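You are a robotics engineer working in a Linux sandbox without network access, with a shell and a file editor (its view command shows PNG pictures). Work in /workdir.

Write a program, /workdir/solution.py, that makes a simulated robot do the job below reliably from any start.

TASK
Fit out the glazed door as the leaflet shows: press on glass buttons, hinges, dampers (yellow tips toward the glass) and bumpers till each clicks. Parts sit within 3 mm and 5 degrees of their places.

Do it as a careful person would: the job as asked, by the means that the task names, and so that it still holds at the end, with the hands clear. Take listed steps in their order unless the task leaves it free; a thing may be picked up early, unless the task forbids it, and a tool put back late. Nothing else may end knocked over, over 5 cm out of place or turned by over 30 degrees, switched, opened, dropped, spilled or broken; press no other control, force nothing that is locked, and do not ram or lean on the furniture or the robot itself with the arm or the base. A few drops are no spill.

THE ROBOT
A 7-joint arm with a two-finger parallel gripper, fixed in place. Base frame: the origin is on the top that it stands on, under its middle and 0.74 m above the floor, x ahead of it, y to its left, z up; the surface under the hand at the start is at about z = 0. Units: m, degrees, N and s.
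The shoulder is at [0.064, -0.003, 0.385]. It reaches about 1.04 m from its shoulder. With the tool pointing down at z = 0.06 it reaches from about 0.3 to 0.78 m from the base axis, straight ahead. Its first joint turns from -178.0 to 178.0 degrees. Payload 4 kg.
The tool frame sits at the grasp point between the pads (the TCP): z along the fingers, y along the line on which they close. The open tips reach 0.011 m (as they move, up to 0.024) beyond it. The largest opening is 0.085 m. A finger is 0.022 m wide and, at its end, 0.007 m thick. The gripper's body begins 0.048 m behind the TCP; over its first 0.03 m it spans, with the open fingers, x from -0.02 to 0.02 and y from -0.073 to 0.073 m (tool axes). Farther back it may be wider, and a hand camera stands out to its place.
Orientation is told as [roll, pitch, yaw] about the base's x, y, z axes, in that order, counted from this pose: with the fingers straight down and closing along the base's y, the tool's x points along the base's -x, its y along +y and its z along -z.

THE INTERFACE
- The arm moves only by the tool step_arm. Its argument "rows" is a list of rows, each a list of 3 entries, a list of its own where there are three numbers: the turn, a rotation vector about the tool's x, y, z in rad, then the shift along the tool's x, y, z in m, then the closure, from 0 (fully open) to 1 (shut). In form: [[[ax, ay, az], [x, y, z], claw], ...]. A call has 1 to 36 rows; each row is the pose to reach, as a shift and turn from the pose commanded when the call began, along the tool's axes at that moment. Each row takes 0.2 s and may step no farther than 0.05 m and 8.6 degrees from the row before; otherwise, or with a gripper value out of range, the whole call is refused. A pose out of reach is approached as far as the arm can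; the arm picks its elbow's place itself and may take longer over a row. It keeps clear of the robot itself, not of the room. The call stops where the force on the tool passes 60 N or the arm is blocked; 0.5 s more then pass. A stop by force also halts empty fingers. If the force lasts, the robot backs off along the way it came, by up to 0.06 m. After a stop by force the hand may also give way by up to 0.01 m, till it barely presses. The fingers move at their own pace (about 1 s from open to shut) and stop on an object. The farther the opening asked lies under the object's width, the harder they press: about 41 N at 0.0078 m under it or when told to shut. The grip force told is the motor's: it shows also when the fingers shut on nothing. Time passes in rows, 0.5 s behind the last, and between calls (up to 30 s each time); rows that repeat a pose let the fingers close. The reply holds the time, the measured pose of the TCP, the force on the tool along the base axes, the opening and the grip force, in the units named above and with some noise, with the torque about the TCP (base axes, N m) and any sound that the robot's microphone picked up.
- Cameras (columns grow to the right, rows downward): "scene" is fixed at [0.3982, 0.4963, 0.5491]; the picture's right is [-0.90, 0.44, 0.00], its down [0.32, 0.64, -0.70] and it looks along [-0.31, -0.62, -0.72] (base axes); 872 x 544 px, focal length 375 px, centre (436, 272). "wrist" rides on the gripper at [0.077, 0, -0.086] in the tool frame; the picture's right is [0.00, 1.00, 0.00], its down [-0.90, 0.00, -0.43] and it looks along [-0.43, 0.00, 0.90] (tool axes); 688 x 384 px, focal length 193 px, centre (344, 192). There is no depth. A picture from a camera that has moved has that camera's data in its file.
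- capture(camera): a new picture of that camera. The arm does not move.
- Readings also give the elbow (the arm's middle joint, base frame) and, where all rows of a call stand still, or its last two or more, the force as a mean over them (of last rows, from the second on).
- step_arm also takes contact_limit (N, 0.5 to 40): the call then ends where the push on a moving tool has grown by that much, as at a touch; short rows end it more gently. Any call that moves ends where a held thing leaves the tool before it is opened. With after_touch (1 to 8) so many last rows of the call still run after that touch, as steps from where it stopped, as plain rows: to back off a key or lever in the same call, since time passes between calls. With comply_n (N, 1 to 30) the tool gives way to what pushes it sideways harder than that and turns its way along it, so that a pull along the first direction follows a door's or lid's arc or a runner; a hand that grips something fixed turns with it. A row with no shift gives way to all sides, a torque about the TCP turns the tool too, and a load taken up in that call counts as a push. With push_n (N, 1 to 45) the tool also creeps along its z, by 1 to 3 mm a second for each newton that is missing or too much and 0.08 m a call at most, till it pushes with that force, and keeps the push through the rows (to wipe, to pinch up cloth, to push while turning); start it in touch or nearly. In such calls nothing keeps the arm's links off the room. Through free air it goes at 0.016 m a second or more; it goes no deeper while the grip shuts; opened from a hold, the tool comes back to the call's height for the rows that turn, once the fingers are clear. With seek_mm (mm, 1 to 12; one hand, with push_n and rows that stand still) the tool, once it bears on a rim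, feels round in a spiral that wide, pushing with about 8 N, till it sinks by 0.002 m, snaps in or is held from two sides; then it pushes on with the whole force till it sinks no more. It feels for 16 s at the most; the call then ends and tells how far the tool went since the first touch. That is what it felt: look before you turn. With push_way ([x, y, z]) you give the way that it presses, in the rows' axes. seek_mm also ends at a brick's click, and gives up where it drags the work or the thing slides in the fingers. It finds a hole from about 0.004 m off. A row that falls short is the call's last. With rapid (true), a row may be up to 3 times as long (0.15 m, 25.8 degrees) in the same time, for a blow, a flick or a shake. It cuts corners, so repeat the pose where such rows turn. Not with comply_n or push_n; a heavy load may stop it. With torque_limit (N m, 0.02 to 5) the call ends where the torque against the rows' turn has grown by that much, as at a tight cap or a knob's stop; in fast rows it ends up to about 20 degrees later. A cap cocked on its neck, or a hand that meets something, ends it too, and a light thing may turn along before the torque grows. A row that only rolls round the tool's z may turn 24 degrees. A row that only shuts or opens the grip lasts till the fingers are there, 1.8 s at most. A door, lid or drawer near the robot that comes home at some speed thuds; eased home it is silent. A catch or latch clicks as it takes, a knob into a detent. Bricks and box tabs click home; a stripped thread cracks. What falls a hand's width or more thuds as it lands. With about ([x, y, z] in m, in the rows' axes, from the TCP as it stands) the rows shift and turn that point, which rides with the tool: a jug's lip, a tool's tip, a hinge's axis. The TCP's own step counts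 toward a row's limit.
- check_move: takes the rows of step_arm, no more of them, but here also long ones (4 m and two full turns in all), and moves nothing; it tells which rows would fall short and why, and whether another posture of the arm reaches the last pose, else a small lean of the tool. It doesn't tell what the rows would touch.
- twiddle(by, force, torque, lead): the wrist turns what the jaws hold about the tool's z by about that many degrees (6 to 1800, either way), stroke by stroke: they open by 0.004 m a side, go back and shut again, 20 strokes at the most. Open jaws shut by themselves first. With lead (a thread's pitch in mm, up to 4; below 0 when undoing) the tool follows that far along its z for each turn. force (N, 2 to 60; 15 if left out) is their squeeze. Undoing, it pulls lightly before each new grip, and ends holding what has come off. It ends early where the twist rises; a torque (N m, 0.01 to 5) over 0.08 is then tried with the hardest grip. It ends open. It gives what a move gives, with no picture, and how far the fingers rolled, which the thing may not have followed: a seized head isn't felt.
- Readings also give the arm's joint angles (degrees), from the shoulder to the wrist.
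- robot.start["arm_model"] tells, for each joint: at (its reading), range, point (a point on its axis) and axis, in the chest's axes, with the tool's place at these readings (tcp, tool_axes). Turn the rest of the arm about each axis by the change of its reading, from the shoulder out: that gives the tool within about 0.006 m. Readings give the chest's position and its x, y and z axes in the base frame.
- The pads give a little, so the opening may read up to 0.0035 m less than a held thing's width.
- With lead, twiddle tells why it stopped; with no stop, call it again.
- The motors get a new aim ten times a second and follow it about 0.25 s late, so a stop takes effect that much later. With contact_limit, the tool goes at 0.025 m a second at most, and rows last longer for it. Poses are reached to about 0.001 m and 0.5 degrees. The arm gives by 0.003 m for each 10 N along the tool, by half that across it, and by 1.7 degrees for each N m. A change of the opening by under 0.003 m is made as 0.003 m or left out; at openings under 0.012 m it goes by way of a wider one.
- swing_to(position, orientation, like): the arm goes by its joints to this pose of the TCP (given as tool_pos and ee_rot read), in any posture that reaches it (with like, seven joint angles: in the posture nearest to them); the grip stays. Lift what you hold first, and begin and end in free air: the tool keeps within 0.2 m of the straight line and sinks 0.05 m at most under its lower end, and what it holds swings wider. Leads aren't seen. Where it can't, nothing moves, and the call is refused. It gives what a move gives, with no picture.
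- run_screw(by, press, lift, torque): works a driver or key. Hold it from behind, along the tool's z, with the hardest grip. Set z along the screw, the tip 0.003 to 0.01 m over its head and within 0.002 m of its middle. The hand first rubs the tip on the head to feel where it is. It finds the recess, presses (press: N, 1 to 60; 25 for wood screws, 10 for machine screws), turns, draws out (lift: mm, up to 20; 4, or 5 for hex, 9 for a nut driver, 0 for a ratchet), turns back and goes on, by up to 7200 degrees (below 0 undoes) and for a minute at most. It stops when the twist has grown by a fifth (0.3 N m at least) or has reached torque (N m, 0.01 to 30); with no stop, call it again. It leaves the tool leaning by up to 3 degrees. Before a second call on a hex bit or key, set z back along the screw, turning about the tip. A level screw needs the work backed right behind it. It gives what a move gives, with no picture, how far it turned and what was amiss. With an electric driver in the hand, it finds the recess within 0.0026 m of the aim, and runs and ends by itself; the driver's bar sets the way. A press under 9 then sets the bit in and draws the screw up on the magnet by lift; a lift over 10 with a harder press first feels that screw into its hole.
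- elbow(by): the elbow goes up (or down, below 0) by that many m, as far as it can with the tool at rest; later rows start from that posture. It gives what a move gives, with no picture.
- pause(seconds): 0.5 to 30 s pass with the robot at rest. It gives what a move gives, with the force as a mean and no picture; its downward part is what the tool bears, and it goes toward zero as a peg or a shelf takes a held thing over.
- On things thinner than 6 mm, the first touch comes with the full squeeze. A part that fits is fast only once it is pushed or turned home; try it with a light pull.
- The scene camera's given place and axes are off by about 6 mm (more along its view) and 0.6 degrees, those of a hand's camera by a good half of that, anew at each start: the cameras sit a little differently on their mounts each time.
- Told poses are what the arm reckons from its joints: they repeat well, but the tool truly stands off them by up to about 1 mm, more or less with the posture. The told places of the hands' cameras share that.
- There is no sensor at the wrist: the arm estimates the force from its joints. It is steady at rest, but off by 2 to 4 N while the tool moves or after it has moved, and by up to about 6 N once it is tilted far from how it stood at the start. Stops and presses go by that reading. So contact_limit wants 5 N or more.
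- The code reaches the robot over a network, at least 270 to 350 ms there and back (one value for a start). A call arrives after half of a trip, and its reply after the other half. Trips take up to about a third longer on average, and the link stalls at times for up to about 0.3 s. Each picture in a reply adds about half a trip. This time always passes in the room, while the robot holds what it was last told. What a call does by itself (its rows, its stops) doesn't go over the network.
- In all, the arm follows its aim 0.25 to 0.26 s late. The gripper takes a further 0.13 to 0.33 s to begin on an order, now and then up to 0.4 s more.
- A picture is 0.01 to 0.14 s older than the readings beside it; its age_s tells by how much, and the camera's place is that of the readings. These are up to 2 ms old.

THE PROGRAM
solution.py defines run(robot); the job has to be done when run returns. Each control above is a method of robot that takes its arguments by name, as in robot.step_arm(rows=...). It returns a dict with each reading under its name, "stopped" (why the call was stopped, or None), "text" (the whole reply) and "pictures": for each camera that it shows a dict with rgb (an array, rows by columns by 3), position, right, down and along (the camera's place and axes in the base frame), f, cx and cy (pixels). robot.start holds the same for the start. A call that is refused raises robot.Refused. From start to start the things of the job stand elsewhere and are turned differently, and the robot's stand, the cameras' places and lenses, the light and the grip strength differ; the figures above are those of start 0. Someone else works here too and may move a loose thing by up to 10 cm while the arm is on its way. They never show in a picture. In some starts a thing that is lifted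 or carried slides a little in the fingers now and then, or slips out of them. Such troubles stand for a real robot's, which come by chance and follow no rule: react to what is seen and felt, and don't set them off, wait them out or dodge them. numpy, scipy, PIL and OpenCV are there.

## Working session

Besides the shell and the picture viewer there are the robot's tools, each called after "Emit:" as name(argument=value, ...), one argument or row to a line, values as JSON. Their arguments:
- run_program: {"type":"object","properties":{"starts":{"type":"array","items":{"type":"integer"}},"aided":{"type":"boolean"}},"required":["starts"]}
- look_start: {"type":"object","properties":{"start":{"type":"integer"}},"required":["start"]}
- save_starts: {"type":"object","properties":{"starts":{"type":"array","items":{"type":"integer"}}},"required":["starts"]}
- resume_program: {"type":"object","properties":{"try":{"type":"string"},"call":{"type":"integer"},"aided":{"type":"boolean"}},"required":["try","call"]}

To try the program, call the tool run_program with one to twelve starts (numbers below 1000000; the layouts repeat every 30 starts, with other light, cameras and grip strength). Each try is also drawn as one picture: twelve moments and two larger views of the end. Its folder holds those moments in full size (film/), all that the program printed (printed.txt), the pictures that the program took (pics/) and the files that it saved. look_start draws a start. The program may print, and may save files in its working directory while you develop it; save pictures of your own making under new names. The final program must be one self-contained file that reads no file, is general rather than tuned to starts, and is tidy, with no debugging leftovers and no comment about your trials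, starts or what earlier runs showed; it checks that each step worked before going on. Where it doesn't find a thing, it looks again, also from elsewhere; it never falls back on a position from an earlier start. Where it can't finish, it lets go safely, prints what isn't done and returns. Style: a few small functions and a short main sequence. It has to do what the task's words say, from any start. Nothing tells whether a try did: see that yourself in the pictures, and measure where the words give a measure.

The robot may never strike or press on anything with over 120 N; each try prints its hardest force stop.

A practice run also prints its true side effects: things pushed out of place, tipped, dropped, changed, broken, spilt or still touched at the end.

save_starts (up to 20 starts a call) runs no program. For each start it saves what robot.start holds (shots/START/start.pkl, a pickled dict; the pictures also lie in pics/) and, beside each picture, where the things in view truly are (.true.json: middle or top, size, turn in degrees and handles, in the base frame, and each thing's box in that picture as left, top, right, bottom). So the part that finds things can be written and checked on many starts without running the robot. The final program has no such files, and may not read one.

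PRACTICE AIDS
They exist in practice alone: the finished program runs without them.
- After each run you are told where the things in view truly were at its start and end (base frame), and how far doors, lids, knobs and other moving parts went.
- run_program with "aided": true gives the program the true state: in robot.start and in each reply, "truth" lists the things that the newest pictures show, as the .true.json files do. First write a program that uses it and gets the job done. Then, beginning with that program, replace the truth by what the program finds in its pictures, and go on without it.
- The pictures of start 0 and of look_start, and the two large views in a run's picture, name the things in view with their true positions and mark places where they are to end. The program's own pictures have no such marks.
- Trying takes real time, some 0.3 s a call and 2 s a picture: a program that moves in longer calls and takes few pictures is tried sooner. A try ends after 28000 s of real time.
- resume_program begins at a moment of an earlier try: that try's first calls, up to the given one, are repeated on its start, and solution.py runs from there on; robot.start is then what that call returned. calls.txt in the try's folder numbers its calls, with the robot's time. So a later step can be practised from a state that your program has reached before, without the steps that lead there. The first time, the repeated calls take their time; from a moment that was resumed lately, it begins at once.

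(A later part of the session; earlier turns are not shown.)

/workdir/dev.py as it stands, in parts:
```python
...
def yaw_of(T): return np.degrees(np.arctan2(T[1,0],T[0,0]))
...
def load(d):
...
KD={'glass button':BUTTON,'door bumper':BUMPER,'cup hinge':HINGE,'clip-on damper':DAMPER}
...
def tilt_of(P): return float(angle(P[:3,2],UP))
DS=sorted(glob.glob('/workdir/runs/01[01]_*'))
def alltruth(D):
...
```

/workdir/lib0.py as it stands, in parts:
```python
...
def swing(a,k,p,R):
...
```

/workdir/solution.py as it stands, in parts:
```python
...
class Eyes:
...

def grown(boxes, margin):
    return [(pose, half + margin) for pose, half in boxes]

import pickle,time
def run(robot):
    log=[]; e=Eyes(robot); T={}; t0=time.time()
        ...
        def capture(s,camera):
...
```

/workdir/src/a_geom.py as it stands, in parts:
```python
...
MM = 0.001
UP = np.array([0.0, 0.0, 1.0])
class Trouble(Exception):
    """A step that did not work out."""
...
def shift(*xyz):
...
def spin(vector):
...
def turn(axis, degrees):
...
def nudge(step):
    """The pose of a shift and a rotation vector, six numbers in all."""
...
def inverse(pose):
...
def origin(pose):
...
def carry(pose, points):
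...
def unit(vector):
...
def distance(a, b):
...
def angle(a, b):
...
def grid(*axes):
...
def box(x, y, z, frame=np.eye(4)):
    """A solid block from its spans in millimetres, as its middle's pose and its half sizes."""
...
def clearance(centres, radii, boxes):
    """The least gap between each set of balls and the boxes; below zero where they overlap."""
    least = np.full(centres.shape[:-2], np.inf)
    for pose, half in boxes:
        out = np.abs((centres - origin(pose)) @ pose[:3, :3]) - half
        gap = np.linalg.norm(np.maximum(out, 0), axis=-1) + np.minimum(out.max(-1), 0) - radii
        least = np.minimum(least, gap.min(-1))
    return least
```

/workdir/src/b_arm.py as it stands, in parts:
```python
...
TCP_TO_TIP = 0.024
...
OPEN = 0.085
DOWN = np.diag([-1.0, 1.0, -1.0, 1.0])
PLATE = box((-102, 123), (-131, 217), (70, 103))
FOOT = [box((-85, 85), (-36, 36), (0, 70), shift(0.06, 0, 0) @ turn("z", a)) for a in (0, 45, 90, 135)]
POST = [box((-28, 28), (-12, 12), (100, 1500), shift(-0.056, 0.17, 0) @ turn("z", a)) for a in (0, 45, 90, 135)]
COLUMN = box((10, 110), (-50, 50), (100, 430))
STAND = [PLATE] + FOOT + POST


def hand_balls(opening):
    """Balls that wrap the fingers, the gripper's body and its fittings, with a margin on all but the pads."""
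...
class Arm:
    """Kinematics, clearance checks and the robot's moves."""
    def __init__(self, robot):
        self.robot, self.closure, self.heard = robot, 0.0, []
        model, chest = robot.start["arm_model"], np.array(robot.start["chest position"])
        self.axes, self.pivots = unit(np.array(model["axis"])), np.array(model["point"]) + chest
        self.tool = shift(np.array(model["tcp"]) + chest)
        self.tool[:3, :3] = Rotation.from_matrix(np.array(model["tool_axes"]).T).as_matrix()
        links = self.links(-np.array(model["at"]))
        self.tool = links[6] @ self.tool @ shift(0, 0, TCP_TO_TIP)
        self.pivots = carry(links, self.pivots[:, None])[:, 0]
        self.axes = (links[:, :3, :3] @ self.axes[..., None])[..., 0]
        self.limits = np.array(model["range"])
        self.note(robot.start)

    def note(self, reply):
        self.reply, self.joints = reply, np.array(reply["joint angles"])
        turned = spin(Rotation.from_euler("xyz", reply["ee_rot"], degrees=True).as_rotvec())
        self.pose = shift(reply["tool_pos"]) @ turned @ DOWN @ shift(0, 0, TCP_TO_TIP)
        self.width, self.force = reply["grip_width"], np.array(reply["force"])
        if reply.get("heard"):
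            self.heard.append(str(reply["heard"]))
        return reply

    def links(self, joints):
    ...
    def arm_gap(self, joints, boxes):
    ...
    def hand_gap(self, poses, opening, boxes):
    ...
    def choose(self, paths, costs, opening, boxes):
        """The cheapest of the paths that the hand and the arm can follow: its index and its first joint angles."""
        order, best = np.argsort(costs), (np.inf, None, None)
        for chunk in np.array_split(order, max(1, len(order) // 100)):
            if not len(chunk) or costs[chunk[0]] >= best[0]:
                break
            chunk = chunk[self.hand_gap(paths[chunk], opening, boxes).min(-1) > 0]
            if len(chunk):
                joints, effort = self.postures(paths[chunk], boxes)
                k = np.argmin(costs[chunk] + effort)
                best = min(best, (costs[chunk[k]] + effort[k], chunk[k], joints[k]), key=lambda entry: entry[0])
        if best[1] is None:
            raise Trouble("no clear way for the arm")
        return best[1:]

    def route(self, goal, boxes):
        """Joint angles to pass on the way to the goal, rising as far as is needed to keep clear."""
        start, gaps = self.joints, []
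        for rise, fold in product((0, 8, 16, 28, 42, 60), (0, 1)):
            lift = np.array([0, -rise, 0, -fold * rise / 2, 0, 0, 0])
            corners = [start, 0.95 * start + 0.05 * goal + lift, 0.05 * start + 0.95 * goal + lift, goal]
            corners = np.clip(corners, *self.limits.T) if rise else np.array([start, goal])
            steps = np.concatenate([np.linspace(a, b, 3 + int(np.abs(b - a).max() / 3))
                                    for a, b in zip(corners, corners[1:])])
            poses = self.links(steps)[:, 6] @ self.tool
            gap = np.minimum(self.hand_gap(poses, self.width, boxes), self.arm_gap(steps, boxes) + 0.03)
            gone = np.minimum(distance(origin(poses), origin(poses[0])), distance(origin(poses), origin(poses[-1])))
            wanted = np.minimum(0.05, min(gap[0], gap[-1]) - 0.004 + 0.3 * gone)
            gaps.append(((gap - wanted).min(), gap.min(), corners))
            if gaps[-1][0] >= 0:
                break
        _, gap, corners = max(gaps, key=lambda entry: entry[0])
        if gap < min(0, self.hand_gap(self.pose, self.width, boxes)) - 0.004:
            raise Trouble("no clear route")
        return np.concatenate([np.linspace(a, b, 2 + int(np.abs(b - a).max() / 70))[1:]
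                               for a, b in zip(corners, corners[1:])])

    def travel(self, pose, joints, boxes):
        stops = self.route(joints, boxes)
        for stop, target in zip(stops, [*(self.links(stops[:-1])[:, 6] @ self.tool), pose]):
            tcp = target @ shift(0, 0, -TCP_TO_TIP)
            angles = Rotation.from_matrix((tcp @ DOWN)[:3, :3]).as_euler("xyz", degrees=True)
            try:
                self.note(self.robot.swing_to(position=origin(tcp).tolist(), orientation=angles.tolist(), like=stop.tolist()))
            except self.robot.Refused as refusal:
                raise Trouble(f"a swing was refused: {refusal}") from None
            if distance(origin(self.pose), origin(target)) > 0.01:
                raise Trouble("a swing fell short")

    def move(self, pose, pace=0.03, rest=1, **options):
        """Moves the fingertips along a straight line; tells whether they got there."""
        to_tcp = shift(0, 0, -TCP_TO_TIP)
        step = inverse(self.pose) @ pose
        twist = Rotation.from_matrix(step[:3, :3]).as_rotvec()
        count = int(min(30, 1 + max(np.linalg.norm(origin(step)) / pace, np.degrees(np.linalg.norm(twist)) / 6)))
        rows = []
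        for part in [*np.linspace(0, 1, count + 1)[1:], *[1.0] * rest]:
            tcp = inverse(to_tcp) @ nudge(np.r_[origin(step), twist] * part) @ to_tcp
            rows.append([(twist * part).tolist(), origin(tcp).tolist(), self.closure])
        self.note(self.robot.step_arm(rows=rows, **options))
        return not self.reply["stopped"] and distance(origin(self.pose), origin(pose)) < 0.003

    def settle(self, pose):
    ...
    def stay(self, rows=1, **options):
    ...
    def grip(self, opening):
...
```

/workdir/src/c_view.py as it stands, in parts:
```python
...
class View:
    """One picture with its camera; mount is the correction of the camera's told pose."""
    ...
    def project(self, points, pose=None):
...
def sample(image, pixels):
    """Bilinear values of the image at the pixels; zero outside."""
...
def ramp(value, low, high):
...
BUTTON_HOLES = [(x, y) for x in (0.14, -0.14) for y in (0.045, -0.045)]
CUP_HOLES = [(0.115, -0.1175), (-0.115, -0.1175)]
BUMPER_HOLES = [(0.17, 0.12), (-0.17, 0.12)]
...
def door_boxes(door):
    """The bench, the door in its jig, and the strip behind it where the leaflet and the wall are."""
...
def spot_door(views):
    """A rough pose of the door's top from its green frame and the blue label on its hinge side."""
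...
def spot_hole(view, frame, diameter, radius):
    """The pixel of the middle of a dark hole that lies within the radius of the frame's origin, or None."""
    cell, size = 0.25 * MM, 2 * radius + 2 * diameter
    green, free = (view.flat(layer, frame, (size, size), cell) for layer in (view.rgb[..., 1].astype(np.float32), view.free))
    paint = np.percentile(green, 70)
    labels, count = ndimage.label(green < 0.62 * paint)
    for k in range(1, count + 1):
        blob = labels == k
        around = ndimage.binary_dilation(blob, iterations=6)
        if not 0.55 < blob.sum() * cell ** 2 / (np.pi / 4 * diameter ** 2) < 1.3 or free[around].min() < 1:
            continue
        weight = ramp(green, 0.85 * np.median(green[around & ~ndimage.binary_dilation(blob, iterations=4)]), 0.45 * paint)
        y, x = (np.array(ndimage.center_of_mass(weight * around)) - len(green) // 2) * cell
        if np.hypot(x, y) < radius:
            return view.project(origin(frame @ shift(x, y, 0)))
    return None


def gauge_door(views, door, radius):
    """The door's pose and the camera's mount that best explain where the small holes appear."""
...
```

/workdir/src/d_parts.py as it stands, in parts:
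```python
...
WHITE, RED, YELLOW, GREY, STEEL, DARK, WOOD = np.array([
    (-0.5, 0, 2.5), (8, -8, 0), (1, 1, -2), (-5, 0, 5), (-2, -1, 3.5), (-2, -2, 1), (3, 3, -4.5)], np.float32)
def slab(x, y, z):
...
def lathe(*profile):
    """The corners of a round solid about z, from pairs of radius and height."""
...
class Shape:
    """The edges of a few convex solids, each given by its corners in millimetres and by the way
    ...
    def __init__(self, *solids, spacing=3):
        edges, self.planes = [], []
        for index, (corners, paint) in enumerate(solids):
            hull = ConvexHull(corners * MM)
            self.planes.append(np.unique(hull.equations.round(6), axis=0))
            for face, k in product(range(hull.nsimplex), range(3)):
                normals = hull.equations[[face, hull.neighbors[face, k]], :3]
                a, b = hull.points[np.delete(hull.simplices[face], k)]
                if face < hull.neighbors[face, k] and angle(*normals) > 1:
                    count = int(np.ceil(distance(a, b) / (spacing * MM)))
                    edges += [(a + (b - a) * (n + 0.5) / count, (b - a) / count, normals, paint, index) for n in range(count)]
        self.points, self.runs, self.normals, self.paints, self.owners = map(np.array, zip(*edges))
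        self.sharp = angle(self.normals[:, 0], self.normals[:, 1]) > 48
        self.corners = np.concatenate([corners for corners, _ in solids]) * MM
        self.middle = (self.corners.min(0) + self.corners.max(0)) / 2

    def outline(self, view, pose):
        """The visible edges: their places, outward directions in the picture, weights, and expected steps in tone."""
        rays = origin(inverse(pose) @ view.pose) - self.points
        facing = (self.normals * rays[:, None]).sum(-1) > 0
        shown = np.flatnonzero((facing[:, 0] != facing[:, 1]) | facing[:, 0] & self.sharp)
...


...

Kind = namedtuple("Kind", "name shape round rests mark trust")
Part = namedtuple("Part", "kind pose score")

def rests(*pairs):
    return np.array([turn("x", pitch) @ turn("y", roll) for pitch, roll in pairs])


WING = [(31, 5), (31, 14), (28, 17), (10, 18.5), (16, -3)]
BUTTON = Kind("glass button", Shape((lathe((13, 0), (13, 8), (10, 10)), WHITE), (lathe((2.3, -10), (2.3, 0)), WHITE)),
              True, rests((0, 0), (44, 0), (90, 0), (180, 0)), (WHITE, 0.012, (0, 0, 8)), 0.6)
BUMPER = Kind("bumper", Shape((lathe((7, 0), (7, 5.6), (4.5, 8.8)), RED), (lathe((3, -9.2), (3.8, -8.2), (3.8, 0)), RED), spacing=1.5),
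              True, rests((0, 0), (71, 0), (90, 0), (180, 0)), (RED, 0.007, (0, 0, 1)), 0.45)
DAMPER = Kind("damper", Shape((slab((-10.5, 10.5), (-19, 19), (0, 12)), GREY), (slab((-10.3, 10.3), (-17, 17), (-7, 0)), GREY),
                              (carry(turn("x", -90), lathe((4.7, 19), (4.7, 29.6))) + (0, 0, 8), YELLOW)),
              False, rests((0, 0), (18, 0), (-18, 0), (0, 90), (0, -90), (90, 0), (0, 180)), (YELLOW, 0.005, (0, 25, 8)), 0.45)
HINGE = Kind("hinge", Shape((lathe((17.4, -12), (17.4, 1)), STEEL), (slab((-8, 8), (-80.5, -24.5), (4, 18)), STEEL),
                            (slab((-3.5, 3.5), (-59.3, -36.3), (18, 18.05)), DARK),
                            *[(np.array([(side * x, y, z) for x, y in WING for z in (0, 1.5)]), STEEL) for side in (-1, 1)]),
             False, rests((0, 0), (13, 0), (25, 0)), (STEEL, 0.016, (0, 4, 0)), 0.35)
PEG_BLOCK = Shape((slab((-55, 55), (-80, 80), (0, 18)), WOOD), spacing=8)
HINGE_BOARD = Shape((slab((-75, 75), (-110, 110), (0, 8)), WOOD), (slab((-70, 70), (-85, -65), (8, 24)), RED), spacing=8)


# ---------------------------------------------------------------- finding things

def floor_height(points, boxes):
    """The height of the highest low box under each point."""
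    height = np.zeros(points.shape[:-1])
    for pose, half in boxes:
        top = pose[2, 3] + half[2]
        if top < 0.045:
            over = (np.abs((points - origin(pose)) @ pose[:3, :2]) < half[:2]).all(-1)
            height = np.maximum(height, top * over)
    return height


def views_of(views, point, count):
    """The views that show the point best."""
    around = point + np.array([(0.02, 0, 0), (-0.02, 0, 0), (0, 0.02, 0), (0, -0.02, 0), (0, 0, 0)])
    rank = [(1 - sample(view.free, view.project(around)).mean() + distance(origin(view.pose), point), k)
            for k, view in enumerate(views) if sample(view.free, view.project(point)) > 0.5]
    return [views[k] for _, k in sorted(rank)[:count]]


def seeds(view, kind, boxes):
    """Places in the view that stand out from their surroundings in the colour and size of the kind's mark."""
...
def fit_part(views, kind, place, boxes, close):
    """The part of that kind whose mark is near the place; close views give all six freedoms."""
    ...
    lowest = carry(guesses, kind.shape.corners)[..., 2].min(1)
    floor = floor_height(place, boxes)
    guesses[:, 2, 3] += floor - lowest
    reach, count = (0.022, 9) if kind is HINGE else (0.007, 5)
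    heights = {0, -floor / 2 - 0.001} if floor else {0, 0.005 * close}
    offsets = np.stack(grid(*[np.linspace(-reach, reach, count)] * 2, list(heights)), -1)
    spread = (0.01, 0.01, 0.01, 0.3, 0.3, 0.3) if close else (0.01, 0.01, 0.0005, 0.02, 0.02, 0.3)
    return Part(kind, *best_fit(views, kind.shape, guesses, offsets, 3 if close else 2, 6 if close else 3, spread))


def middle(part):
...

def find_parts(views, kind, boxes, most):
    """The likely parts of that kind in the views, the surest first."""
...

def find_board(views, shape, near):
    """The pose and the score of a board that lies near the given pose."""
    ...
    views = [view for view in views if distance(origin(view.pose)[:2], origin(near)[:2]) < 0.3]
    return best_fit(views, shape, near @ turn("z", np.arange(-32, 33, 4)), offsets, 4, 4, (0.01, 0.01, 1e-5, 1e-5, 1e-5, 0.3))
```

View /workdir/v/a.png

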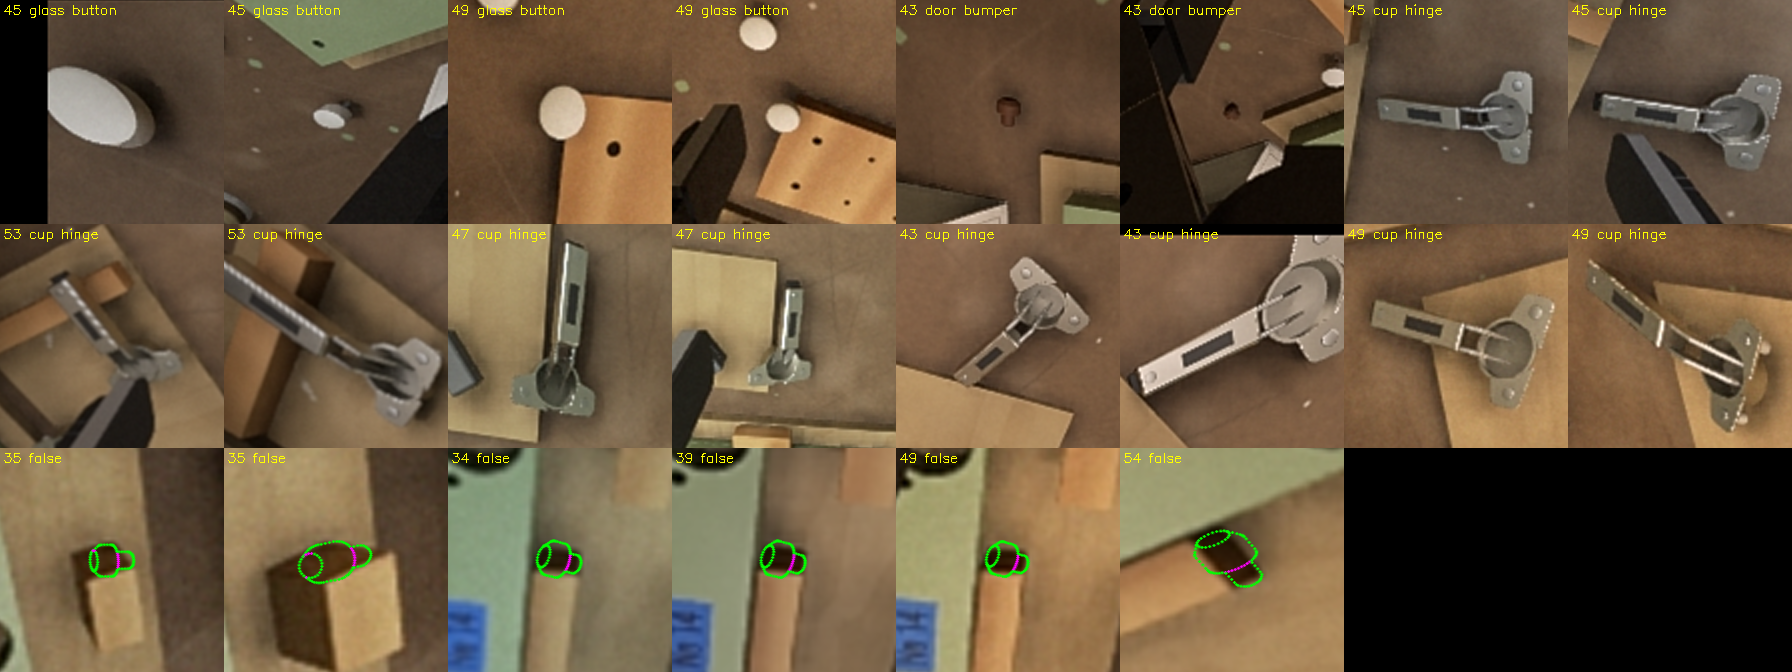

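```bash
cd /workdir; python - <<'E'
p='/workdir/src/b_arm.py'; s=open(p).read()
s=s.replace("self.robot, self.closure, self.heard = robot, 0.0, []","self.robot, self.closure, self.clicks, self.load = robot, 0.0, 0, np.zeros((0, 3))")
s=s.replace('''        if reply.get("heard"):
            self.heard.append(str(reply["heard"]))
''','''        self.clicks += any(word in str(reply.get("heard")) for word in ("snap", "click"))
''')
s=s.replace('''            gap = np.minimum(self.hand_gap(poses, self.width, boxes), self.arm_gap(steps, boxes) + 0.03)
''','''            gap = np.min([self.hand_gap(poses, self.width, boxes), self.arm_gap(steps, boxes) + 0.03,
                          clearance(carry(poses, self.load), 0, boxes + STAND)], 0)
''')
s=s.replace("gaps.append(((gap - wanted).min(), gap.min(), corners))","gaps.append(((gap - wanted).min(), gap.min() - min(gap[0], 0), corners))")
s=s.replace("if gap < min(0, self.hand_gap(self.pose, self.width, boxes)) - 0.004:","if gap < -0.004:")
s=s.replace('''"""The cheapest of the paths that the hand and the arm can follow: its index and its first joint angles."""''','''"""The cheapest of the paths that the hand and the arm can follow, as a Way."""''')
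s=s.replace("order, best = np.argsort(costs), (np.inf, None, None)","order, best = np.argsort(costs)[:np.isfinite(costs).sum()], Way(np.inf, None, None)")
s=s.replace("costs[chunk[0]] >= best[0]","costs[chunk[0]] >= best.cost")
s=s.replace("best = min(best, (costs[chunk[k]] + effort[k], chunk[k], joints[k]), key=lambda entry: entry[0])","best = min(best, Way(costs[chunk[k]] + effort[k], paths[chunk[k]], joints[k]), key=lambda way: way.cost)")
s=s.replace('''        if best[1] is None:
            raise Trouble("no clear way for the arm")
        return best[1:]
''','''        return best
''')
s=s.replace('''    def travel(self, pose, joints, boxes):
        stops = self.route(joints, boxes)
        for stop, target in zip(stops, [*(self.links(stops[:-1])[:, 6] @ self.tool), pose]):''','''    def travel(self, way, boxes):
        """Swings to the first pose of the way."""
        if way.poses is None:
            raise Trouble("no clear way for the arm")
        stops = self.route(way.joints, boxes)
        for stop, target in zip(stops, [*(self.links(stops[:-1])[:, 6] @ self.tool), way.poses[0]]):''')
s=s.replace("STAND = [PLATE] + FOOT + POST\n","STAND = [PLATE] + FOOT + POST\nWay = namedtuple(\"Way\", \"cost poses joints\")\n")
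open(p,'w').write(s)
p='/workdir/src/a_geom.py'; s=open(p).read()
s=s.replace("least = np.minimum(least, gap.min(-1))","least = np.minimum(least, gap.min(-1, initial=np.inf))")
s+='''

def grown(boxes, margin):
    return [(pose, half + margin) for pose, half in boxes]
'''
open(p,'w').write(s)
p='/workdir/src/c_view.py'; s=open(p).read()
s=s.replace('''        weight = ramp(green, 0.85 * np.median(green[around & ~ndimage.binary_dilation(blob, iterations=4)]), 0.45 * paint)
''','''        rim = np.median(green[around & ~ndimage.binary_dilation(blob, iterations=4)])
        if rim < 0.75 * paint:
            continue
        weight = ramp(green, 0.85 * rim, 0.45 * paint)
''')
open(p,'w').write(s)

p='/workdir/src/d_parts.py'; s=open(p).read()
s=s.replace('''        self.middle = (self''','''        self.blocks = [box(*zip(corners.min(0), corners.max(0))) for corners, _ in solids]
        self.middle = (self''')
s=s.replace('''    def outline(self''','''    def boxes(self, pose):
        return [(pose @ place, half) for place, half in self.blocks]

    def outline(self''')
a=s.index('Kind = namedtuple'); b=s.index('def floor_height')
s=s[:a]+'''def rests(*pairs):
    """The ways in which a part can lie, from pairs of pitch and roll; upright comes first."""
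    return np.array([turn("x", pitch) @ turn("y", roll) for pitch, roll in pairs])


def pinches(width, along, height):
    """Hand poses in a part's frame that close along its x on the patch of its sides with these spans of y and z."""
    patch = np.stack(grid([0], np.linspace(*along, 5), np.linspace(*height, 9)), -1) * MM
    lean, flip, across, deep = grid(np.arange(-180, 180, 15), [0, 180], np.arange(-10, 11, 2.5), np.arange(-2, 15, 1.5))
    poses = shift(patch.mean(0)) @ turn("x", lean) @ turn("z", 90 + flip) @ DOWN @ shift(across * MM, 0, deep * MM)
    x, _, z = np.moveaxis(carry(inverse(poses), patch), -1, 0) / MM
    cover = (ramp(np.abs(x), 11, 8) * ramp(z, 0, -1.5)).mean(1)
    costs = 3 * (1 - cover) + np.abs(across) / 30 + np.abs(deep - 6) / 60
    return [Grip(*entry, width * MM) for entry, enough in zip(zip(poses, costs, lean + flip / 90), cover > 0.3) if enough]


Grip = namedtuple("Grip", "pose cost family width")
Kind = namedtuple("Kind", "name shape round rests mark trust grips depth slack")
Part = namedtuple("Part", "kind pose score")

WING = [(31, 5), (31, 14), (28, 17), (10, 18.5), (16, -3)]
BUTTON = Kind(
    "glass button", Shape((lathe((13, 0), (13, 8), (10, 10)), WHITE), (lathe((2.3, -10), (2.3, 0)), WHITE)),
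    round=True, rests=rests((0, 0), (44, 0), (90, 0), (180, 0)), mark=(WHITE, 0.012, (0, 0, 8)), trust=0.68,
    grips=pinches(26, (0, 0), (0, 8)), depth=0.010, slack=0.005)
BUMPER = Kind(
    "bumper", Shape((lathe((7, 0), (7, 5.6), (4.5, 8.8)), RED), (lathe((3, -9.2), (3.8, -8.2), (3.8, 0)), RED), spacing=1.5),
    round=True, rests=rests((0, 0), (71, 0), (90, 0), (180, 0)), mark=(RED, 0.007, (0, 0, 1)), trust=0.5,
    grips=pinches(14, (0, 0), (0, 5.6)), depth=0.010, slack=0.007)
DAMPER = Kind(
    "damper", Shape((slab((-10.5, 10.5), (-19, 19), (0, 12)), GREY), (slab((-10.3, 10.3), (-17, 17), (-7, 0)), GREY),
                    (carry(turn("x", -90), lathe((4.7, 19), (4.7, 29.6))) + (0, 0, 8), YELLOW)),
    round=False, rests=rests((0, 0), (18, 0), (-18, 0), (0, 90), (0, -90), (90, 0), (0, 180)),
    mark=(YELLOW, 0.005, (0, 25, 8)), trust=0.52, grips=pinches(22, (-7, 7), (0, 12)), depth=0.007, slack=0)
HINGE = Kind(
    "hinge", Shape((lathe((17.4, -12), (17.4, 1)), STEEL), (slab((-8, 8), (-80.5, -24.5), (4, 18)), STEEL),
                   (slab((-3.5, 3.5), (-59.3, -36.3), (18, 18.05)), DARK),
                   *[(np.array([(side * x, y, z) for x, y in WING for z in (0, 1.5)]), STEEL) for side in (-1, 1)]),
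    round=False, rests=rests((13, 0), (0, 0), (25, 0)), mark=(STEEL, 0.016, (0, 4, 0)), trust=0.42,
    grips=pinches(16, (-43, -29), (4, 18)), depth=0.012, slack=0)
PEG_BLOCK = Shape((slab((-55, 55), (-80, 80), (0, 18)), WOOD), spacing=8)
HINGE_BOARD = Shape((slab((-75, 75), (-110, 110), (0, 8)), WOOD), (slab((-70, 70), (-85, -65), (8, 24)), RED), spacing=8)


# ---------------------------------------------------------------- finding things

'''+s[b:]
s=s.replace('''    floor = floor_height(place, boxes)
    guesses[:, 2, 3] += floor - lowest
    reach, count = (0.022, 9) if kind is HINGE else (0.007, 5)
    heights = {0, -floor / 2 - 0.001} if floor else {0, 0.005 * close}
    offsets = np.stack(grid(*[np.linspace(-reach, reach, count)] * 2, list(heights)), -1)
''','''    guesses[:, 2, 3] -= lowest
    reach, count = (0.022, 9) if kind is HINGE else (0.007, 5)
    floors = floor_height(place + np.stack(grid(*[(-0.015, 0, 0.015)] * 2, [0]), -1), boxes)
    heights = np.unique(np.round(np.r_[floors, floors.max() - kind.depth * kind.round].clip(0) / 0.004)) * 0.004
    offsets = np.stack(grid(*[np.linspace(-reach, reach, count)] * 2, heights), -1)
''')
a=s.index('def find_parts'); b=s.index('def find_board')
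s=s[:a]+'''def touches(part, point, margin):
    return clearance(point[None], margin, part.kind.shape.boxes(part.pose)) < 0


def find_parts(views, kind, wanted, boxes, known, allowed):
    """The likely parts of that kind in the views, the surest first, leaving out those that are known."""
    tried, parts = [], []
    for _, place in sorted((seed for view in views for seed in seeds(view, kind, boxes)), key=lambda seed: -seed[0]):
        sure = [part for part in parts if part.score > kind.trust]
        if len(tried) >= 25 or len(sure) >= wanted + 2 * (kind is BUMPER):
            break
        showing = views_of(views, place, 2)
        if (showing and allowed(place) and not any(touches(part, place, 0.005) for part in sure + known)
                and all(distance(place[:2], other[:2]) > kind.mark[1] + 0.004 for other in tried)):
            tried.append(place)
            parts.append(fit_part(showing, kind, place, boxes, False))
    parts = sorted((part for part in parts if part.score > 0.7 * kind.trust), key=lambda part: -part.score)
    return [part for k, part in enumerate(parts) if not any(touches(other, mark(part), 0.004) for other in parts[:k] + known)]


'''+s[b:]
open(p,'w').write(s)
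E
cat > src/e_look.py <<'E'


# ---------------------------------------------------------------- looking

CLOSE_SPOTS = [(0.06, 0.06, 0.055), (0.06, -0.06, 0.055), (-0.015, 0, 0.055)]


def attitudes(leans, yaw_step):
    """Hand orientations that lean by the given angles in all directions, and each one's lean."""
    lean, toward, yaw = grid(leans, np.arange(0, 360, 45), np.arange(0, 360, yaw_step))
    keep = (lean > 0) | (toward == 0)
    lean, toward, yaw = lean[keep], toward[keep], yaw[keep]
    return turn("z", toward) @ turn("y", lean) @ turn("z", yaw - toward) @ DOWN, lean


class Bench:
    """What is known of the door and the things around it, and the ways to look at them."""

    def __init__(self, arm):
        self.arm, self.mount, self.door = arm, np.zeros(6), None
        self.boards, self.loose, self.fitted = [], [], []

    def on_table(self, x, y):
        """The pose on the table at these door coordinates."""
        return self.door @ shift(x, y, -self.door[2, 3])

    def floors(self):
        return door_boxes(self.door) + self.boards

    def boxes(self):
        parts = [part for part in self.loose if part.score > part.kind.trust] + self.fitted
        return self.floors() + [each for part in parts for each in grown(part.kind.shape.boxes(part.pose), 0.001)]

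    def picture(self):
        picture = self.arm.robot.capture(camera="wrist")["pictures"]["wrist"]
        return View(picture, self.mount, self.arm.pose, self.arm.width)

    def look(self, target, spots, heading=None, leans=(0, 15, 30, 45)):
        """Pictures from a hand that has the target at each of the spots of its own frame in turn."""
        turned, lean = attitudes(leans, 20)
        back = np.array([0, 0.025, 0.05])
        paths = shift(target) @ turned[:, None, None] @ shift(0, 0, -back)[:, None] @ shift(-np.array(spots))
        cost = lean[:, None] / 20 + back * 40
        if heading is not None:
            cost = cost + angle(turned[:, :3, 0], heading)[:, None] / 20
        boxes = self.boxes()
        way = self.arm.choose(paths.reshape(-1, len(spots), 4, 4), cost.ravel(), OPEN, grown(boxes + STAND, 0.015))
        self.arm.travel(way, boxes)
        if self.arm.closure:
            self.arm.grip(OPEN)
        views = []
        for pose in way.poses:
            self.arm.move(pose, rest=2)
            views.append(self.picture())
        return views

    def find_door(self):
        start = self.arm.robot.start["pictures"]
        views = [View(start["scene"]), View(start["wrist"], hand=self.arm.pose)]
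        score, self.door = spot_door(views)
        views = self.look(origin(self.door), [(0.02, 0, 0.15)], -self.door[:3, 1])
        score, self.door = spot_door(views)
        for (x, y), heading, lean in (((0.13, -0.08), (0, -1), 0), ((0.15, 0.07), (1, 0), 0), ((0, 0.04), (0, 1), 0),
                                      ((-0.15, 0.07), (-1, 1), 15), ((-0.13, -0.08), (0, 1), 30)):
            views += self.look(origin(self.door @ shift(x, y, 0)), [(0.05, 0, 0.05 + 0.08 * (x == 0))],
                               self.door[:3, :2] @ heading, range(lean, 50, 15))
        door, mount, _ = gauge_door(views, self.door, 0.014)
        for view in views:
            view.pose = view.told @ nudge(mount)
        self.door, self.mount, misses = gauge_door(views, door, 0.003)

    def scan(self, cells):
        """Pictures that between them show all the cells from near by."""
        views = []
        while len(cells):
            crowd = (distance(cells[:, None], cells) < 0.13).sum(1)
            target = cells[np.argmax(crowd - 25 * distance(cells[:, :2], self.arm.pose[:2, 3]))]
            left = distance(cells, target) > 0.06
            try:
                views += self.look(target, [(0.08, 0, 0.16)])
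                clear = cv2.erode(views[-1].free, np.ones((31, 31)), borderValue=0)
                left &= (sample(clear, views[-1].project(cells)) < 1) | (distance(cells, origin(views[-1].pose)) > 0.35)
            except Trouble:
                pass
            cells = cells[left]
        return views

    def survey(self, wanted, everywhere):
        """Finds the boards and the loose parts: beside the door, or anywhere that a part may have fallen or rolled."""
        def allowed(points):
            x, y, _ = np.moveaxis(carry(inverse(self.door), points.reshape(-1, 3)), -1, 0)
            inside = (np.abs(x) < 0.68 + 0.06 * everywhere) & (y > -0.38 - 0.1 * everywhere) & (y < 0.26 + 0.04 * everywhere)
            return inside & ((np.abs(x) > 0.212) | (y < -0.212) | everywhere) & (distance(points[..., :2], (0.06, 0)) > 0.09)

        cells = origin(self.on_table(*grid(np.arange(-0.72, 0.73, 0.04), np.arange(-0.46, 0.3, 0.04))))
        cells = cells[allowed(cells) & (distance(cells, 0) < 0.86) & (clearance(cells[:, None] + 0.08 * UP, 0, STAND) > 0)]
        views = self.scan(cells)
        self.boards, self.loose = [], []
        for shape, x in ((PEG_BLOCK, 0.325), (HINGE_BOARD, -0.335)):
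            pose, score = find_board(views, shape, self.on_table(x, -0.075))
            self.boards += grown(shape.boxes(pose), np.array([0.001, 0.001, 0]))
        for kind in (BUTTON, DAMPER, HINGE, BUMPER):
            sure = [part for part in self.loose if part.score > part.kind.trust]
            if wanted[kind.name]:
                self.loose += find_parts(views, kind, wanted[kind.name], self.floors(), sure + self.fitted, allowed)

    def examine(self, part):
        """The part as seen from close by."""
        views = self.look(middle(part), CLOSE_SPOTS)
        return fit_part(views, part.kind, mark(part), self.floors(), True)
E
cat > src/f_job.py <<'E'


# ---------------------------------------------------------------- handling

Plan = namedtuple("Plan", "cost grip pick place")
PLAY = 0.012


def lean_of(hands):
    return angle(hands[..., :3, 2], -UP)


def raised(poses, height):
    return shift(0, 0, height) @ poses


def backed(poses, length=0.045):
    return poses @ shift(0, 0, -length)


def twins(kind, pose):
    """The poses in which the part looks the same as in this one."""
    if not kind.round:
        return pose[None]
    level = np.degrees(np.arctan2(-pose[2, 0], pose[2, 1])) if abs(pose[2, 2]) < 0.999 else 0
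    return pose @ turn("z", level + np.arange(0, 360, 15))


def plan_move(bench, part, goals, floor, depth, slack):
    """The best grip for taking the part to one of the goals, with the ways to pick it and to place it.
    Where the fingers would meet the floor first, the part may be let go higher by up to the slack."""
    arm, grips, boxes = bench.arm, part.kind.grips, bench.boxes()
    poses = np.array([grip.pose for grip in grips])[:, None]
    picks, places = twins(part.kind, part.pose) @ poses, goals @ poses
    tips = hand_balls(grips[0].width + PLAY)[0]
    tips = tips[tips[:, 2] > -0.002]
    pick_costs, place_costs = (np.where(lean_of(hands) < 62, (lean_of(hands) / 35) ** 2, np.inf) for hands in (picks, places))
    fair = np.isfinite(pick_costs) & np.isfinite(place_costs).any(1, keepdims=True)
    near = [each for each in boxes if clearance(middle(part)[None], 0.06, [each]) < 0]
    fair[fair] = clearance(carry(picks[fair], tips), 0.002, near) > 0
    pick_costs[~fair] = np.inf
    lifts = np.maximum(floor + 0.0022 - (places[..., 2, :3] @ tips.T).min(-1) - places[..., 2, 3], 0)
    place_costs += np.where(lifts <= slack, 150 * lifts, np.inf)
    bounds = np.array([grip.cost for grip in grips]) + pick_costs.min(1) + place_costs.min(1)
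    best, tried = Plan(np.inf, None, None, None), set()
    for k in np.argsort(bounds):
        if bounds[k] + 0.5 < best.cost and grips[k].family not in tried:
            tried.add(grips[k].family)
            low, opening = raised(places[k], lifts[k]), grips[k].width + PLAY
            high, lifted = raised(places[k], np.maximum(depth, lifts[k]) + 0.003), raised(picks[k], 0.014)
            place = arm.choose(np.stack([backed(high), high, low, backed(low)], 1), place_costs[k], opening, boxes)
            if grips[k].cost + place.cost + pick_costs[k].min() < best.cost:
                pick = arm.choose(np.stack([backed(picks[k]), picks[k], lifted, backed(lifted)], 1), pick_costs[k], opening, boxes)
                best = min(best, Plan(grips[k].cost + pick.cost + place.cost, grips[k], pick, place), key=lambda plan: plan.cost)
    return best


def pick(bench, part, plan):
    """Takes the part and lifts it."""
    arm, (near, grasp, lifted, away) = bench.arm, plan.pick.poses
    arm.grip(plan.grip.width + PLAY)
    arm.travel(plan.pick, bench.boxes() + part.kind.shape.boxes(part.pose))
    if not arm.move(grasp, contact_limit=9):
        arm.move(near)
        raise Trouble(f"the fingers met something beside the {part.kind.name}")
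    arm.settle(grasp)
    arm.grip(0)
    if abs(arm.width - plan.grip.width) > 0.004:
        arm.grip(max(plan.grip.width, arm.width) + PLAY)
        arm.move(near)
        raise Trouble(f"the fingers missed the {part.kind.name}")
    arm.move(lifted, pace=0.007)
    arm.move(away, pace=0.015)
    arm.load = carry(inverse(plan.grip.pose), part.kind.shape.corners[::3])
E
cat > exp.py <<'E'

import pickle,time
np.set_printoptions(precision=4,suppress=True,linewidth=200)
NAMES={'glass button':BUTTON,'door bumper':BUMPER,'cup hinge':HINGE,'clip-on damper':DAMPER}
def seats(door):
    return {'glass button':[door@shift(x,y,0) for x,y in BUTTON_HOLES],'hinge':[door@shift(x,y,0) for x,y in CUP_HOLES],'damper':[door@shift(x,y-.0478,.018) for x,y in CUP_HOLES],'bumper':[door@shift(x,y,0) for x,y in BUMPER_HOLES]}
def run(robot):
    arm=Arm(robot); b=Bench(arm); t0=time.time()
    b.find_door(); print('door',origin(b.door),time.time()-t0)
    b.survey({'glass button':4,'hinge':2,'damper':2,'bumper':2},False); print('survey',arm.reply['time_s'],time.time()-t0)
    for p in b.loose: print(p.kind.name,middle(p),round(p.score,2))
    sc=View(robot.start['pictures']['scene']); shots=[]
    for kind in (HINGE,DAMPER,BUTTON,BUMPER):
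        p=[p for p in b.loose if p.kind is kind][0]; q=b.examine(p); b.loose=[x for x in b.loose if x is not p]
        seat=seats(b.door)[kind.name][0]
        plan=plan_move(b,q,twins(kind,seat),b.door[2,3],kind.depth,kind.slack)
        print(kind.name,middle(q),round(q.score,2),'plan',round(plan.cost,2),plan.grip.family,lean_of(plan.pick.poses[1]),lean_of(plan.place.poses[1]),time.time()-t0)
        pick(b,q,plan); print('width',arm.width)
        held=inverse(plan.grip.pose); c=carry(held,kind.shape.middle[None])[0]
        d=.13 if kind is HINGE else .08
        target=origin(sc.pose@shift(0,0,d))
        for want in ((1,0,0),(0,1,0),(0,0,-1),(0,-.7,-.7),(.7,.7,-.2)):
            R=spin(Rotation.random(4000,random_state=1).as_rotvec()); H=shift(target)@R@shift(-c)
            face=(H@held)[:,:3,:3]@unit(np.array(want,float)); cost=angle(face,-sc.pose[:3,2])/5
            cost[cost>4]=np.inf
            cam=[box((-30,30),(-30,30),(-60,5),sc.pose)]
            way=arm.choose(H[:,None],cost,arm.width,b.boxes()+cam)
            try: arm.travel(way,b.boxes()+cam)
            except Trouble as e: print(want,e); continue
            arm.stay(2)
            shots.append(dict(kind=kind.name,hand=arm.pose,held=held,width=arm.width,scene=robot.capture(camera='scene')['pictures']['scene'],wrist=robot.capture(camera='wrist')['pictures']['wrist']))
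        arm.travel(Way(0,plan.pick.poses[3:],plan.pick.joints),b.boxes())
        arm.move(plan.pick.poses[2]); arm.move(plan.pick.poses[1],contact_limit=8); arm.grip(plan.grip.width+PLAY); arm.move(plan.pick.poses[0]); arm.load=arm.load[:0]
    pickle.dump(dict(shots=shots,mount=b.mount,door=b.door),open('data.pkl','wb'))
E
cat src/*.py exp.py > solution.py; python -c "
import time;t=time.time();import solution as s;print(time.time()-t,[len(k.grips) for k in (s.BUTTON,s.BUMPER,s.HINGE,s.DAMPER)])"
```

```text
0.9834222793579102 [4388, 4252, 4460, 4492]
```

Emit:
run_program(
  starts=[1],
  aided=true,
)

```text
start 1: the program crashed; ended at 456 s after 230 calls; force stops 0; side effects: none; picture: runs/012_start1/film.png
truly, at the start (base frame, m): glass button middle [0.2, -0.479, 0.018], turned 9.0 degrees; glass button middle [0.33, -0.543, 0.01], turned -114.0 degrees; glass button middle [0.533, -0.393, 0.01], turned 6.0 degrees; glass button middle [0.455, -0.347, 0.01], turned -37.0 degrees; cup hinge middle [0.145, 0.382, 0.011], turned -90.0 degrees; cup hinge middle [0.48, 0.254, 0.011], turned -66.0 degrees; clip-on damper middle [0.388, 0.283, 0.018], turned 165.0 degrees; clip-on damper middle [0.353, 0.14, 0.014], turned 158.0 degrees; door bumper middle [0.435, -0.492, 0.007], turned 171.0 degrees; peg block middle [0.272, -0.419, 0.009], turned -88.0 degrees; glazed door middle [0.36, -0.1, 0.025], turned -90.0 degrees; leaflet middle [0.657, -0.127, 0.133], turned -91.0 degrees
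truly, at the end (base frame, m): glass button middle [0.2, -0.479, 0.018], turned 9.0 degrees; glass button middle [0.33, -0.543, 0.01], turned -114.0 degrees; glass button middle [0.606, -0.398, 0.008], turned -4.0 degrees; glass button middle [0.456, -0.348, 0.01], turned -43.0 degrees; cup hinge middle [0.143, 0.382, 0.011], turned -90.0 degrees; cup hinge middle [0.48, 0.254, 0.011], turned -66.0 degrees; clip-on damper middle [0.387, 0.284, 0.018], turned 165.0 degrees; clip-on damper middle [0.353, 0.14, 0.014], turned 158.0 degrees; door bumper middle [0.435, -0.492, 0.007], turned 171.0 degrees; peg block middle [0.272, -0.419, 0.009], turned -88.0 degrees; tub of wood filler middle [0.645, -0.7, 0.034], turned -77.0 degrees; glazed door middle [0.36, -0.1, 0.025], turned -90.0 degrees; leaflet middle [0.657, -0.127, 0.133], turned -91.0 degrees
door [ 0.3597 -0.0994  0.0329] 22.32902693748474
survey 163.2 72.70563745498657
glass button [ 0.4552 -0.3467  0.0101] 0.89
glass button [ 0.5324 -0.393   0.01  ] 0.88
glass button [ 0.33   -0.5423  0.01  ] 0.87
glass button [ 0.1991 -0.4791  0.0179] 0.85
glass button [0.1856 0.36   0.009 ] 0.65
glass button [0.4454 0.2378 0.0089] 0.52
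damper [0.3867 0.283  0.0168] 0.67
damper [0.3536 0.1386 0.01  ] 0.65
hinge [0.1457 0.3832 0.0113] 0.61
hinge [0.4808 0.2542 0.0102] 0.54
bumper [ 0.4351 -0.4915  0.0065] 0.58
bumper [ 0.1526 -0.3428  0.0065] 0.58
bumper [-0.0081 -0.1174  0.007 ] 0.44
bumper [ 0.3488 -0.4684  0.0065] 0.41
bumper [ 0.3571 -0.4258  0.0151] 0.39
bumper [ 0.2358 -0.4786  0.0145] 0.37
bumper [ 0.3225 -0.4489  0.0151] 0.37
bumper [ 0.319  -0.3933  0.015 ] 0.37
bumper [ 0.3495 -0.3681  0.0144] 0.36
bumper [ 0.3579 -0.4494  0.015 ] 0.35
bumper [0.2101 0.3001 0.0065] 0.35
hinge [0.1457 0.3816 0.0095] 0.57 plan 2.93 -13.0 0.7519412004616962 14.999999999999996 82.22738838195801
width 0.016
(0, 0, -1) a swing was refused: it found no way there; nothing moved
(0, -0.7, -0.7) a swing was refused: it found no way there; nothing moved
damper [0.388  0.2826 0.0165] 0.66 plan 3.65 -15.0 15.084458386332448 14.999999999999996 125.90466380119324
width 0.0231
(1, 0, 0) a swing was refused: it found no way there; nothing moved
(0, 0, -1) a swing was refused: it found no way there; nothing moved
(0, -0.7, -0.7) a swing was refused: it found no way there; nothing moved
glass button [ 0.4549 -0.3462  0.0091] 0.9 plan 0.59 0.0 3.396384405019936 0.0 161.0660424232483
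width 0.0256
(0, 1, 0) a swing was refused: it found no way there; nothing moved
(0, 0, -1) a swing was refused: it found no way there; nothing moved
(0, -0.7, -0.7) a swing was refused: it found no way there; nothing moved
Traceback (most recent call last):
  File "solution.py", line 917, in run
    print(kind.name,middle(q),round(q.score,2),'plan',round(plan.cost,2),plan.grip.family,lean_of(plan.pick.poses[1]),lean_of(plan.place.poses[1]),time.time()-t0)
                                                                         ^^^^^^^^^^^^^^^^
AttributeError: 'NoneType' object has no attribute 'family'
```

```bash
cd /workdir; python - <<'E'
import re
p='/workdir/src/d_parts.py'; s=open(p).read()
a=s.index('def pinches'); b=s.index('Kind = namedtuple')
s=s[:a]+'''def pinch(width, along, height):
    """Where a part is held: the width across its x, and points on its middle plane between these spans of y and z."""
    return width * MM, np.stack(grid([0], np.linspace(*along, 3), np.linspace(*height, 9)), -1) * MM


'''+s[b:]
s=s.replace("trust grips depth","trust pinch depth").replace("grips=pinches(","pinch=pinch(")
open(p,'w').write(s)

p='/workdir/src/b_arm.py'; s=open(p).read()
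a=s.index('    def travel'); b=s.index('    def move(')
s=s[:a]+'''    def swing(self, joints, pose=None, splits=3):
        """Swings to these joint angles; a swing that is refused is made in two halves."""
        pose = self.links(joints)[6] @ self.tool if pose is None else pose
        tcp = pose @ shift(0, 0, -TCP_TO_TIP)
        angles = Rotation.from_matrix((tcp @ DOWN)[:3, :3]).as_euler("xyz", degrees=True)
        try:
            self.note(self.robot.swing_to(position=origin(tcp).tolist(), orientation=angles.tolist(), like=joints.tolist()))
        except self.robot.Refused as refusal:
            if not splits:
                raise Trouble(f"a swing was refused: {refusal}") from None
            self.swing((self.joints + joints) / 2, None, splits - 1)
            self.swing(joints, pose, splits - 1)
        if distance(origin(self.pose), origin(pose)) > 0.01:
            raise Trouble("a swing fell short")

    def travel(self, way, boxes):
        """Swings to the first pose of the way."""
        if way.poses is None:
            raise Trouble("no clear way for the arm")
        for joints in self.route(way.joints, boxes)[:-1]:
            self.swing(joints)
        self.swing(way.joints, way.poses[0])

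'''+s[b:]
open(p,'w').write(s)

p='/workdir/src/f_job.py'; s=open(p).read()
a=s.index('def plan_move'); b=s.index('def pick(')
s=s[:a]+'''def lean_costs(hands):
    return np.where(lean_of(hands) < 78, (lean_of(hands) / 45) ** 2, np.inf)


def place_pads(kind, turned, starts, goals, floor, slack, boxes):
    """For a hand so turned in the part's frame: the best grip, its cost, which starts it suits, and how high
    above each goal the fingers meet the floor."""
    width, patch = kind.pinch
    across, deep = grid(np.arange(-10.5, 11, 0.75) * MM, np.arange(-1, 13, 0.5) * MM)
    grips = shift(patch.mean(0)) @ turned @ shift(across, 0, deep)
    x, _, z = np.moveaxis(carry(inverse(grips), patch), -1, 0) / MM
    cover = (ramp(np.abs(x), 11.5, 9) * ramp(z, 0.5, -1.5)).mean(1)
    tips = carry(grips, np.array(list(product((-0.011, 0.011), np.outer((-1, 1), (0, PLAY / 2 + 0.0075)).ravel(), [0])))
                 + np.array([0, width / 2, 0]) * np.array([-1, -1, 1, 1] * 2)[:, None])
    lifts = np.maximum(floor + MM - (tips @ goals[:, 2, :3].T).min(1) - goals[:, 2, 3], 0)
    free = clearance(carry(starts, tips[:, None]), 0.0011, boxes) > 0
    costs = 5 * (1 - cover) ** 2 + 20 * np.abs(across) + 15 * np.abs(deep - 0.006) + 4e4 * lifts.min(1) ** 2
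    costs[(cover < 0.3) | (lifts.min(1) > slack) | ~free.any(1)] = np.inf
    k = np.argmin(costs - 0.3 * free.mean(1))
    return grips[k], costs[k], free[k], lifts[k]


def plan_move(bench, part, goals, floor, depth, slack):
    """The best grip for taking the part to one of the goals, with the ways to pick it and to place it.
    Where the fingers would meet the floor first, the part may be let go higher by up to the slack."""
    arm, kind, boxes = bench.arm, part.kind, bench.boxes()
    lean, flip = grid(np.arange(-180, 180, 5), [90] if kind.round else [90, 270])
    turned, starts = turn("x", lean) @ turn("z", flip) @ DOWN, twins(kind, part.pose)
    pick_costs, place_costs = lean_costs(starts @ turned[:, None]), lean_costs(goals @ turned[:, None])
    bounds = pick_costs.min(1) + place_costs.min(1)
    near = [each for each in boxes if clearance(middle(part)[None], 0.06, [each]) < 0]
    best, opening = Plan(np.inf, None, None, None), kind.pinch[0] + PLAY
    for k in np.argsort(bounds):
        if bounds[k] + 1 >= best.cost:
            break
        upright = np.isfinite(pick_costs[k])
        grip, cost, free, lifts = place_pads(kind, turned[k], starts[upright], goals, floor, slack, near)
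        if cost + bounds[k] + 0.5 < best.cost:
            low, high = raised(goals @ grip, lifts), raised(goals @ grip, np.maximum(depth, lifts) + 0.003)
            place = arm.choose(np.stack([backed(high), high, low, backed(low)], 1),
                               np.where(lifts <= slack, place_costs[k], np.inf), opening, boxes)
            if cost + place.cost + pick_costs[k].min() < best.cost:
                grasps = starts[upright][free] @ grip
                pick = arm.choose(np.stack([backed(grasps), grasps, raised(grasps, 0.014), backed(raised(grasps, 0.014))], 1),
                                  pick_costs[k][upright][free], opening, boxes)
                best = min(best, Plan(cost + pick.cost + place.cost, grip, pick, place), key=lambda plan: plan.cost)
    return best


'''+s[b:]
s=s.replace("plan.grip.width","part.kind.pinch[0]").replace("plan.grip.pose","plan.grip")
open(p,'w').write(s)
E
cat >> dev.py <<'E'
def offline(s):
    """a Bench for layout s without a robot, with true things"""
    exec(''.join(open(f).read() for f in sorted(glob.glob('/workdir/src/[e-z]_*.py'))),globals())
    class R: pass
    r=R(); r.start=pickle.load(open(f'/workdir/shots/{s%30}/start.pkl','rb')); return Bench(Arm(r))
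def seats_of(door):
    return {'glass button':[door@shift(x,y,0) for x,y in BUTTON_HOLES],'hinge':[door@shift(x,y,0) for x,y in CUP_HOLES],'damper':[door@shift(x,y-.0478,.018) for x,y in CUP_HOLES],'bumper':[door@shift(x,y,0) for x,y in BUMPER_HOLES]}
E
cat > t.py <<'E'
from dev import *
F=pickle.load(open('fits.pkl','rb'))
for d in DS[int(sys.argv[1])::2][:4]:
    D=pickle.load(open(d+'/data.pkl','rb')); b=offline(int(d[-2:])); b.door=D['door']; T=alltruth(D)
    for t in T:
        if t['name'] in('peg block','hinge board'): b.boards+=(PEG_BLOCK if 'peg' in t['name'] else HINGE_BOARD).boxes(shift(*t['centre'][:2],0)@turn('z',t['yaw']))
    P=[Part(KD[t['name']],p,1) for dd,t,p,*_ in F if dd==d]; S=seats_of(b.door); print(d,origin(b.door),round(yaw_of(b.door)))
    for p in P:
        p.pose[2,3]-=min(0,carry(p.pose,p.kind.shape.corners)[:,2].min())
        b.loose=[x for x in P if x is not p]; seat=S[p.kind.name].pop(0); t0=time.time()
        if p.kind is BUTTON and tilt_of(p.pose)<10: continue
        pl=plan_move(b,p,twins(p.kind,seat),b.door[2,3],p.kind.depth,p.kind.slack)
        print('  ',p.kind.name,middle(p),round(tilt_of(p.pose)),round(pl.cost,2),*(() if pl.grip is None else (round(lean_of(pl.pick.poses[1])),round(lean_of(pl.place.poses[1])),'lift',round((pl.place.poses[2]@inverse(pl.grip))[2,3]*1e3-seat[2,3]*1e3,1),origin(pl.grip)*1e3)),round(time.time()-t0,1),'s')
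E
export OMP_NUM_THREADS=1; python t.py 0 > o1.txt 2>&1 & python t.py 1 > o2.txt 2>&1; wait; cat o1.txt o2.txt; cp t.py plantest.py
```

```text
/workdir/runs/010_start35 [0.36  0.2   0.033] -90
Traceback (most recent call last):
  File "/workdir/t.py", line 12, in <module>
    pl=plan_move(b,p,twins(p.kind,seat),b.door[2,3],p.kind.depth,p.kind.slack)
       ^^^^^^^^^
NameError: name 'plan_move' is not defined
/workdir/runs/010_start47 [0.325 0.184 0.033] -45
Traceback (most recent call last):
  File "/workdir/t.py", line 12, in <module>
    pl=plan_move(b,p,twins(p.kind,seat),b.door[2,3],p.kind.depth,p.kind.slack)
       ^^^^^^^^^
NameError: name 'plan_move' is not defined
```

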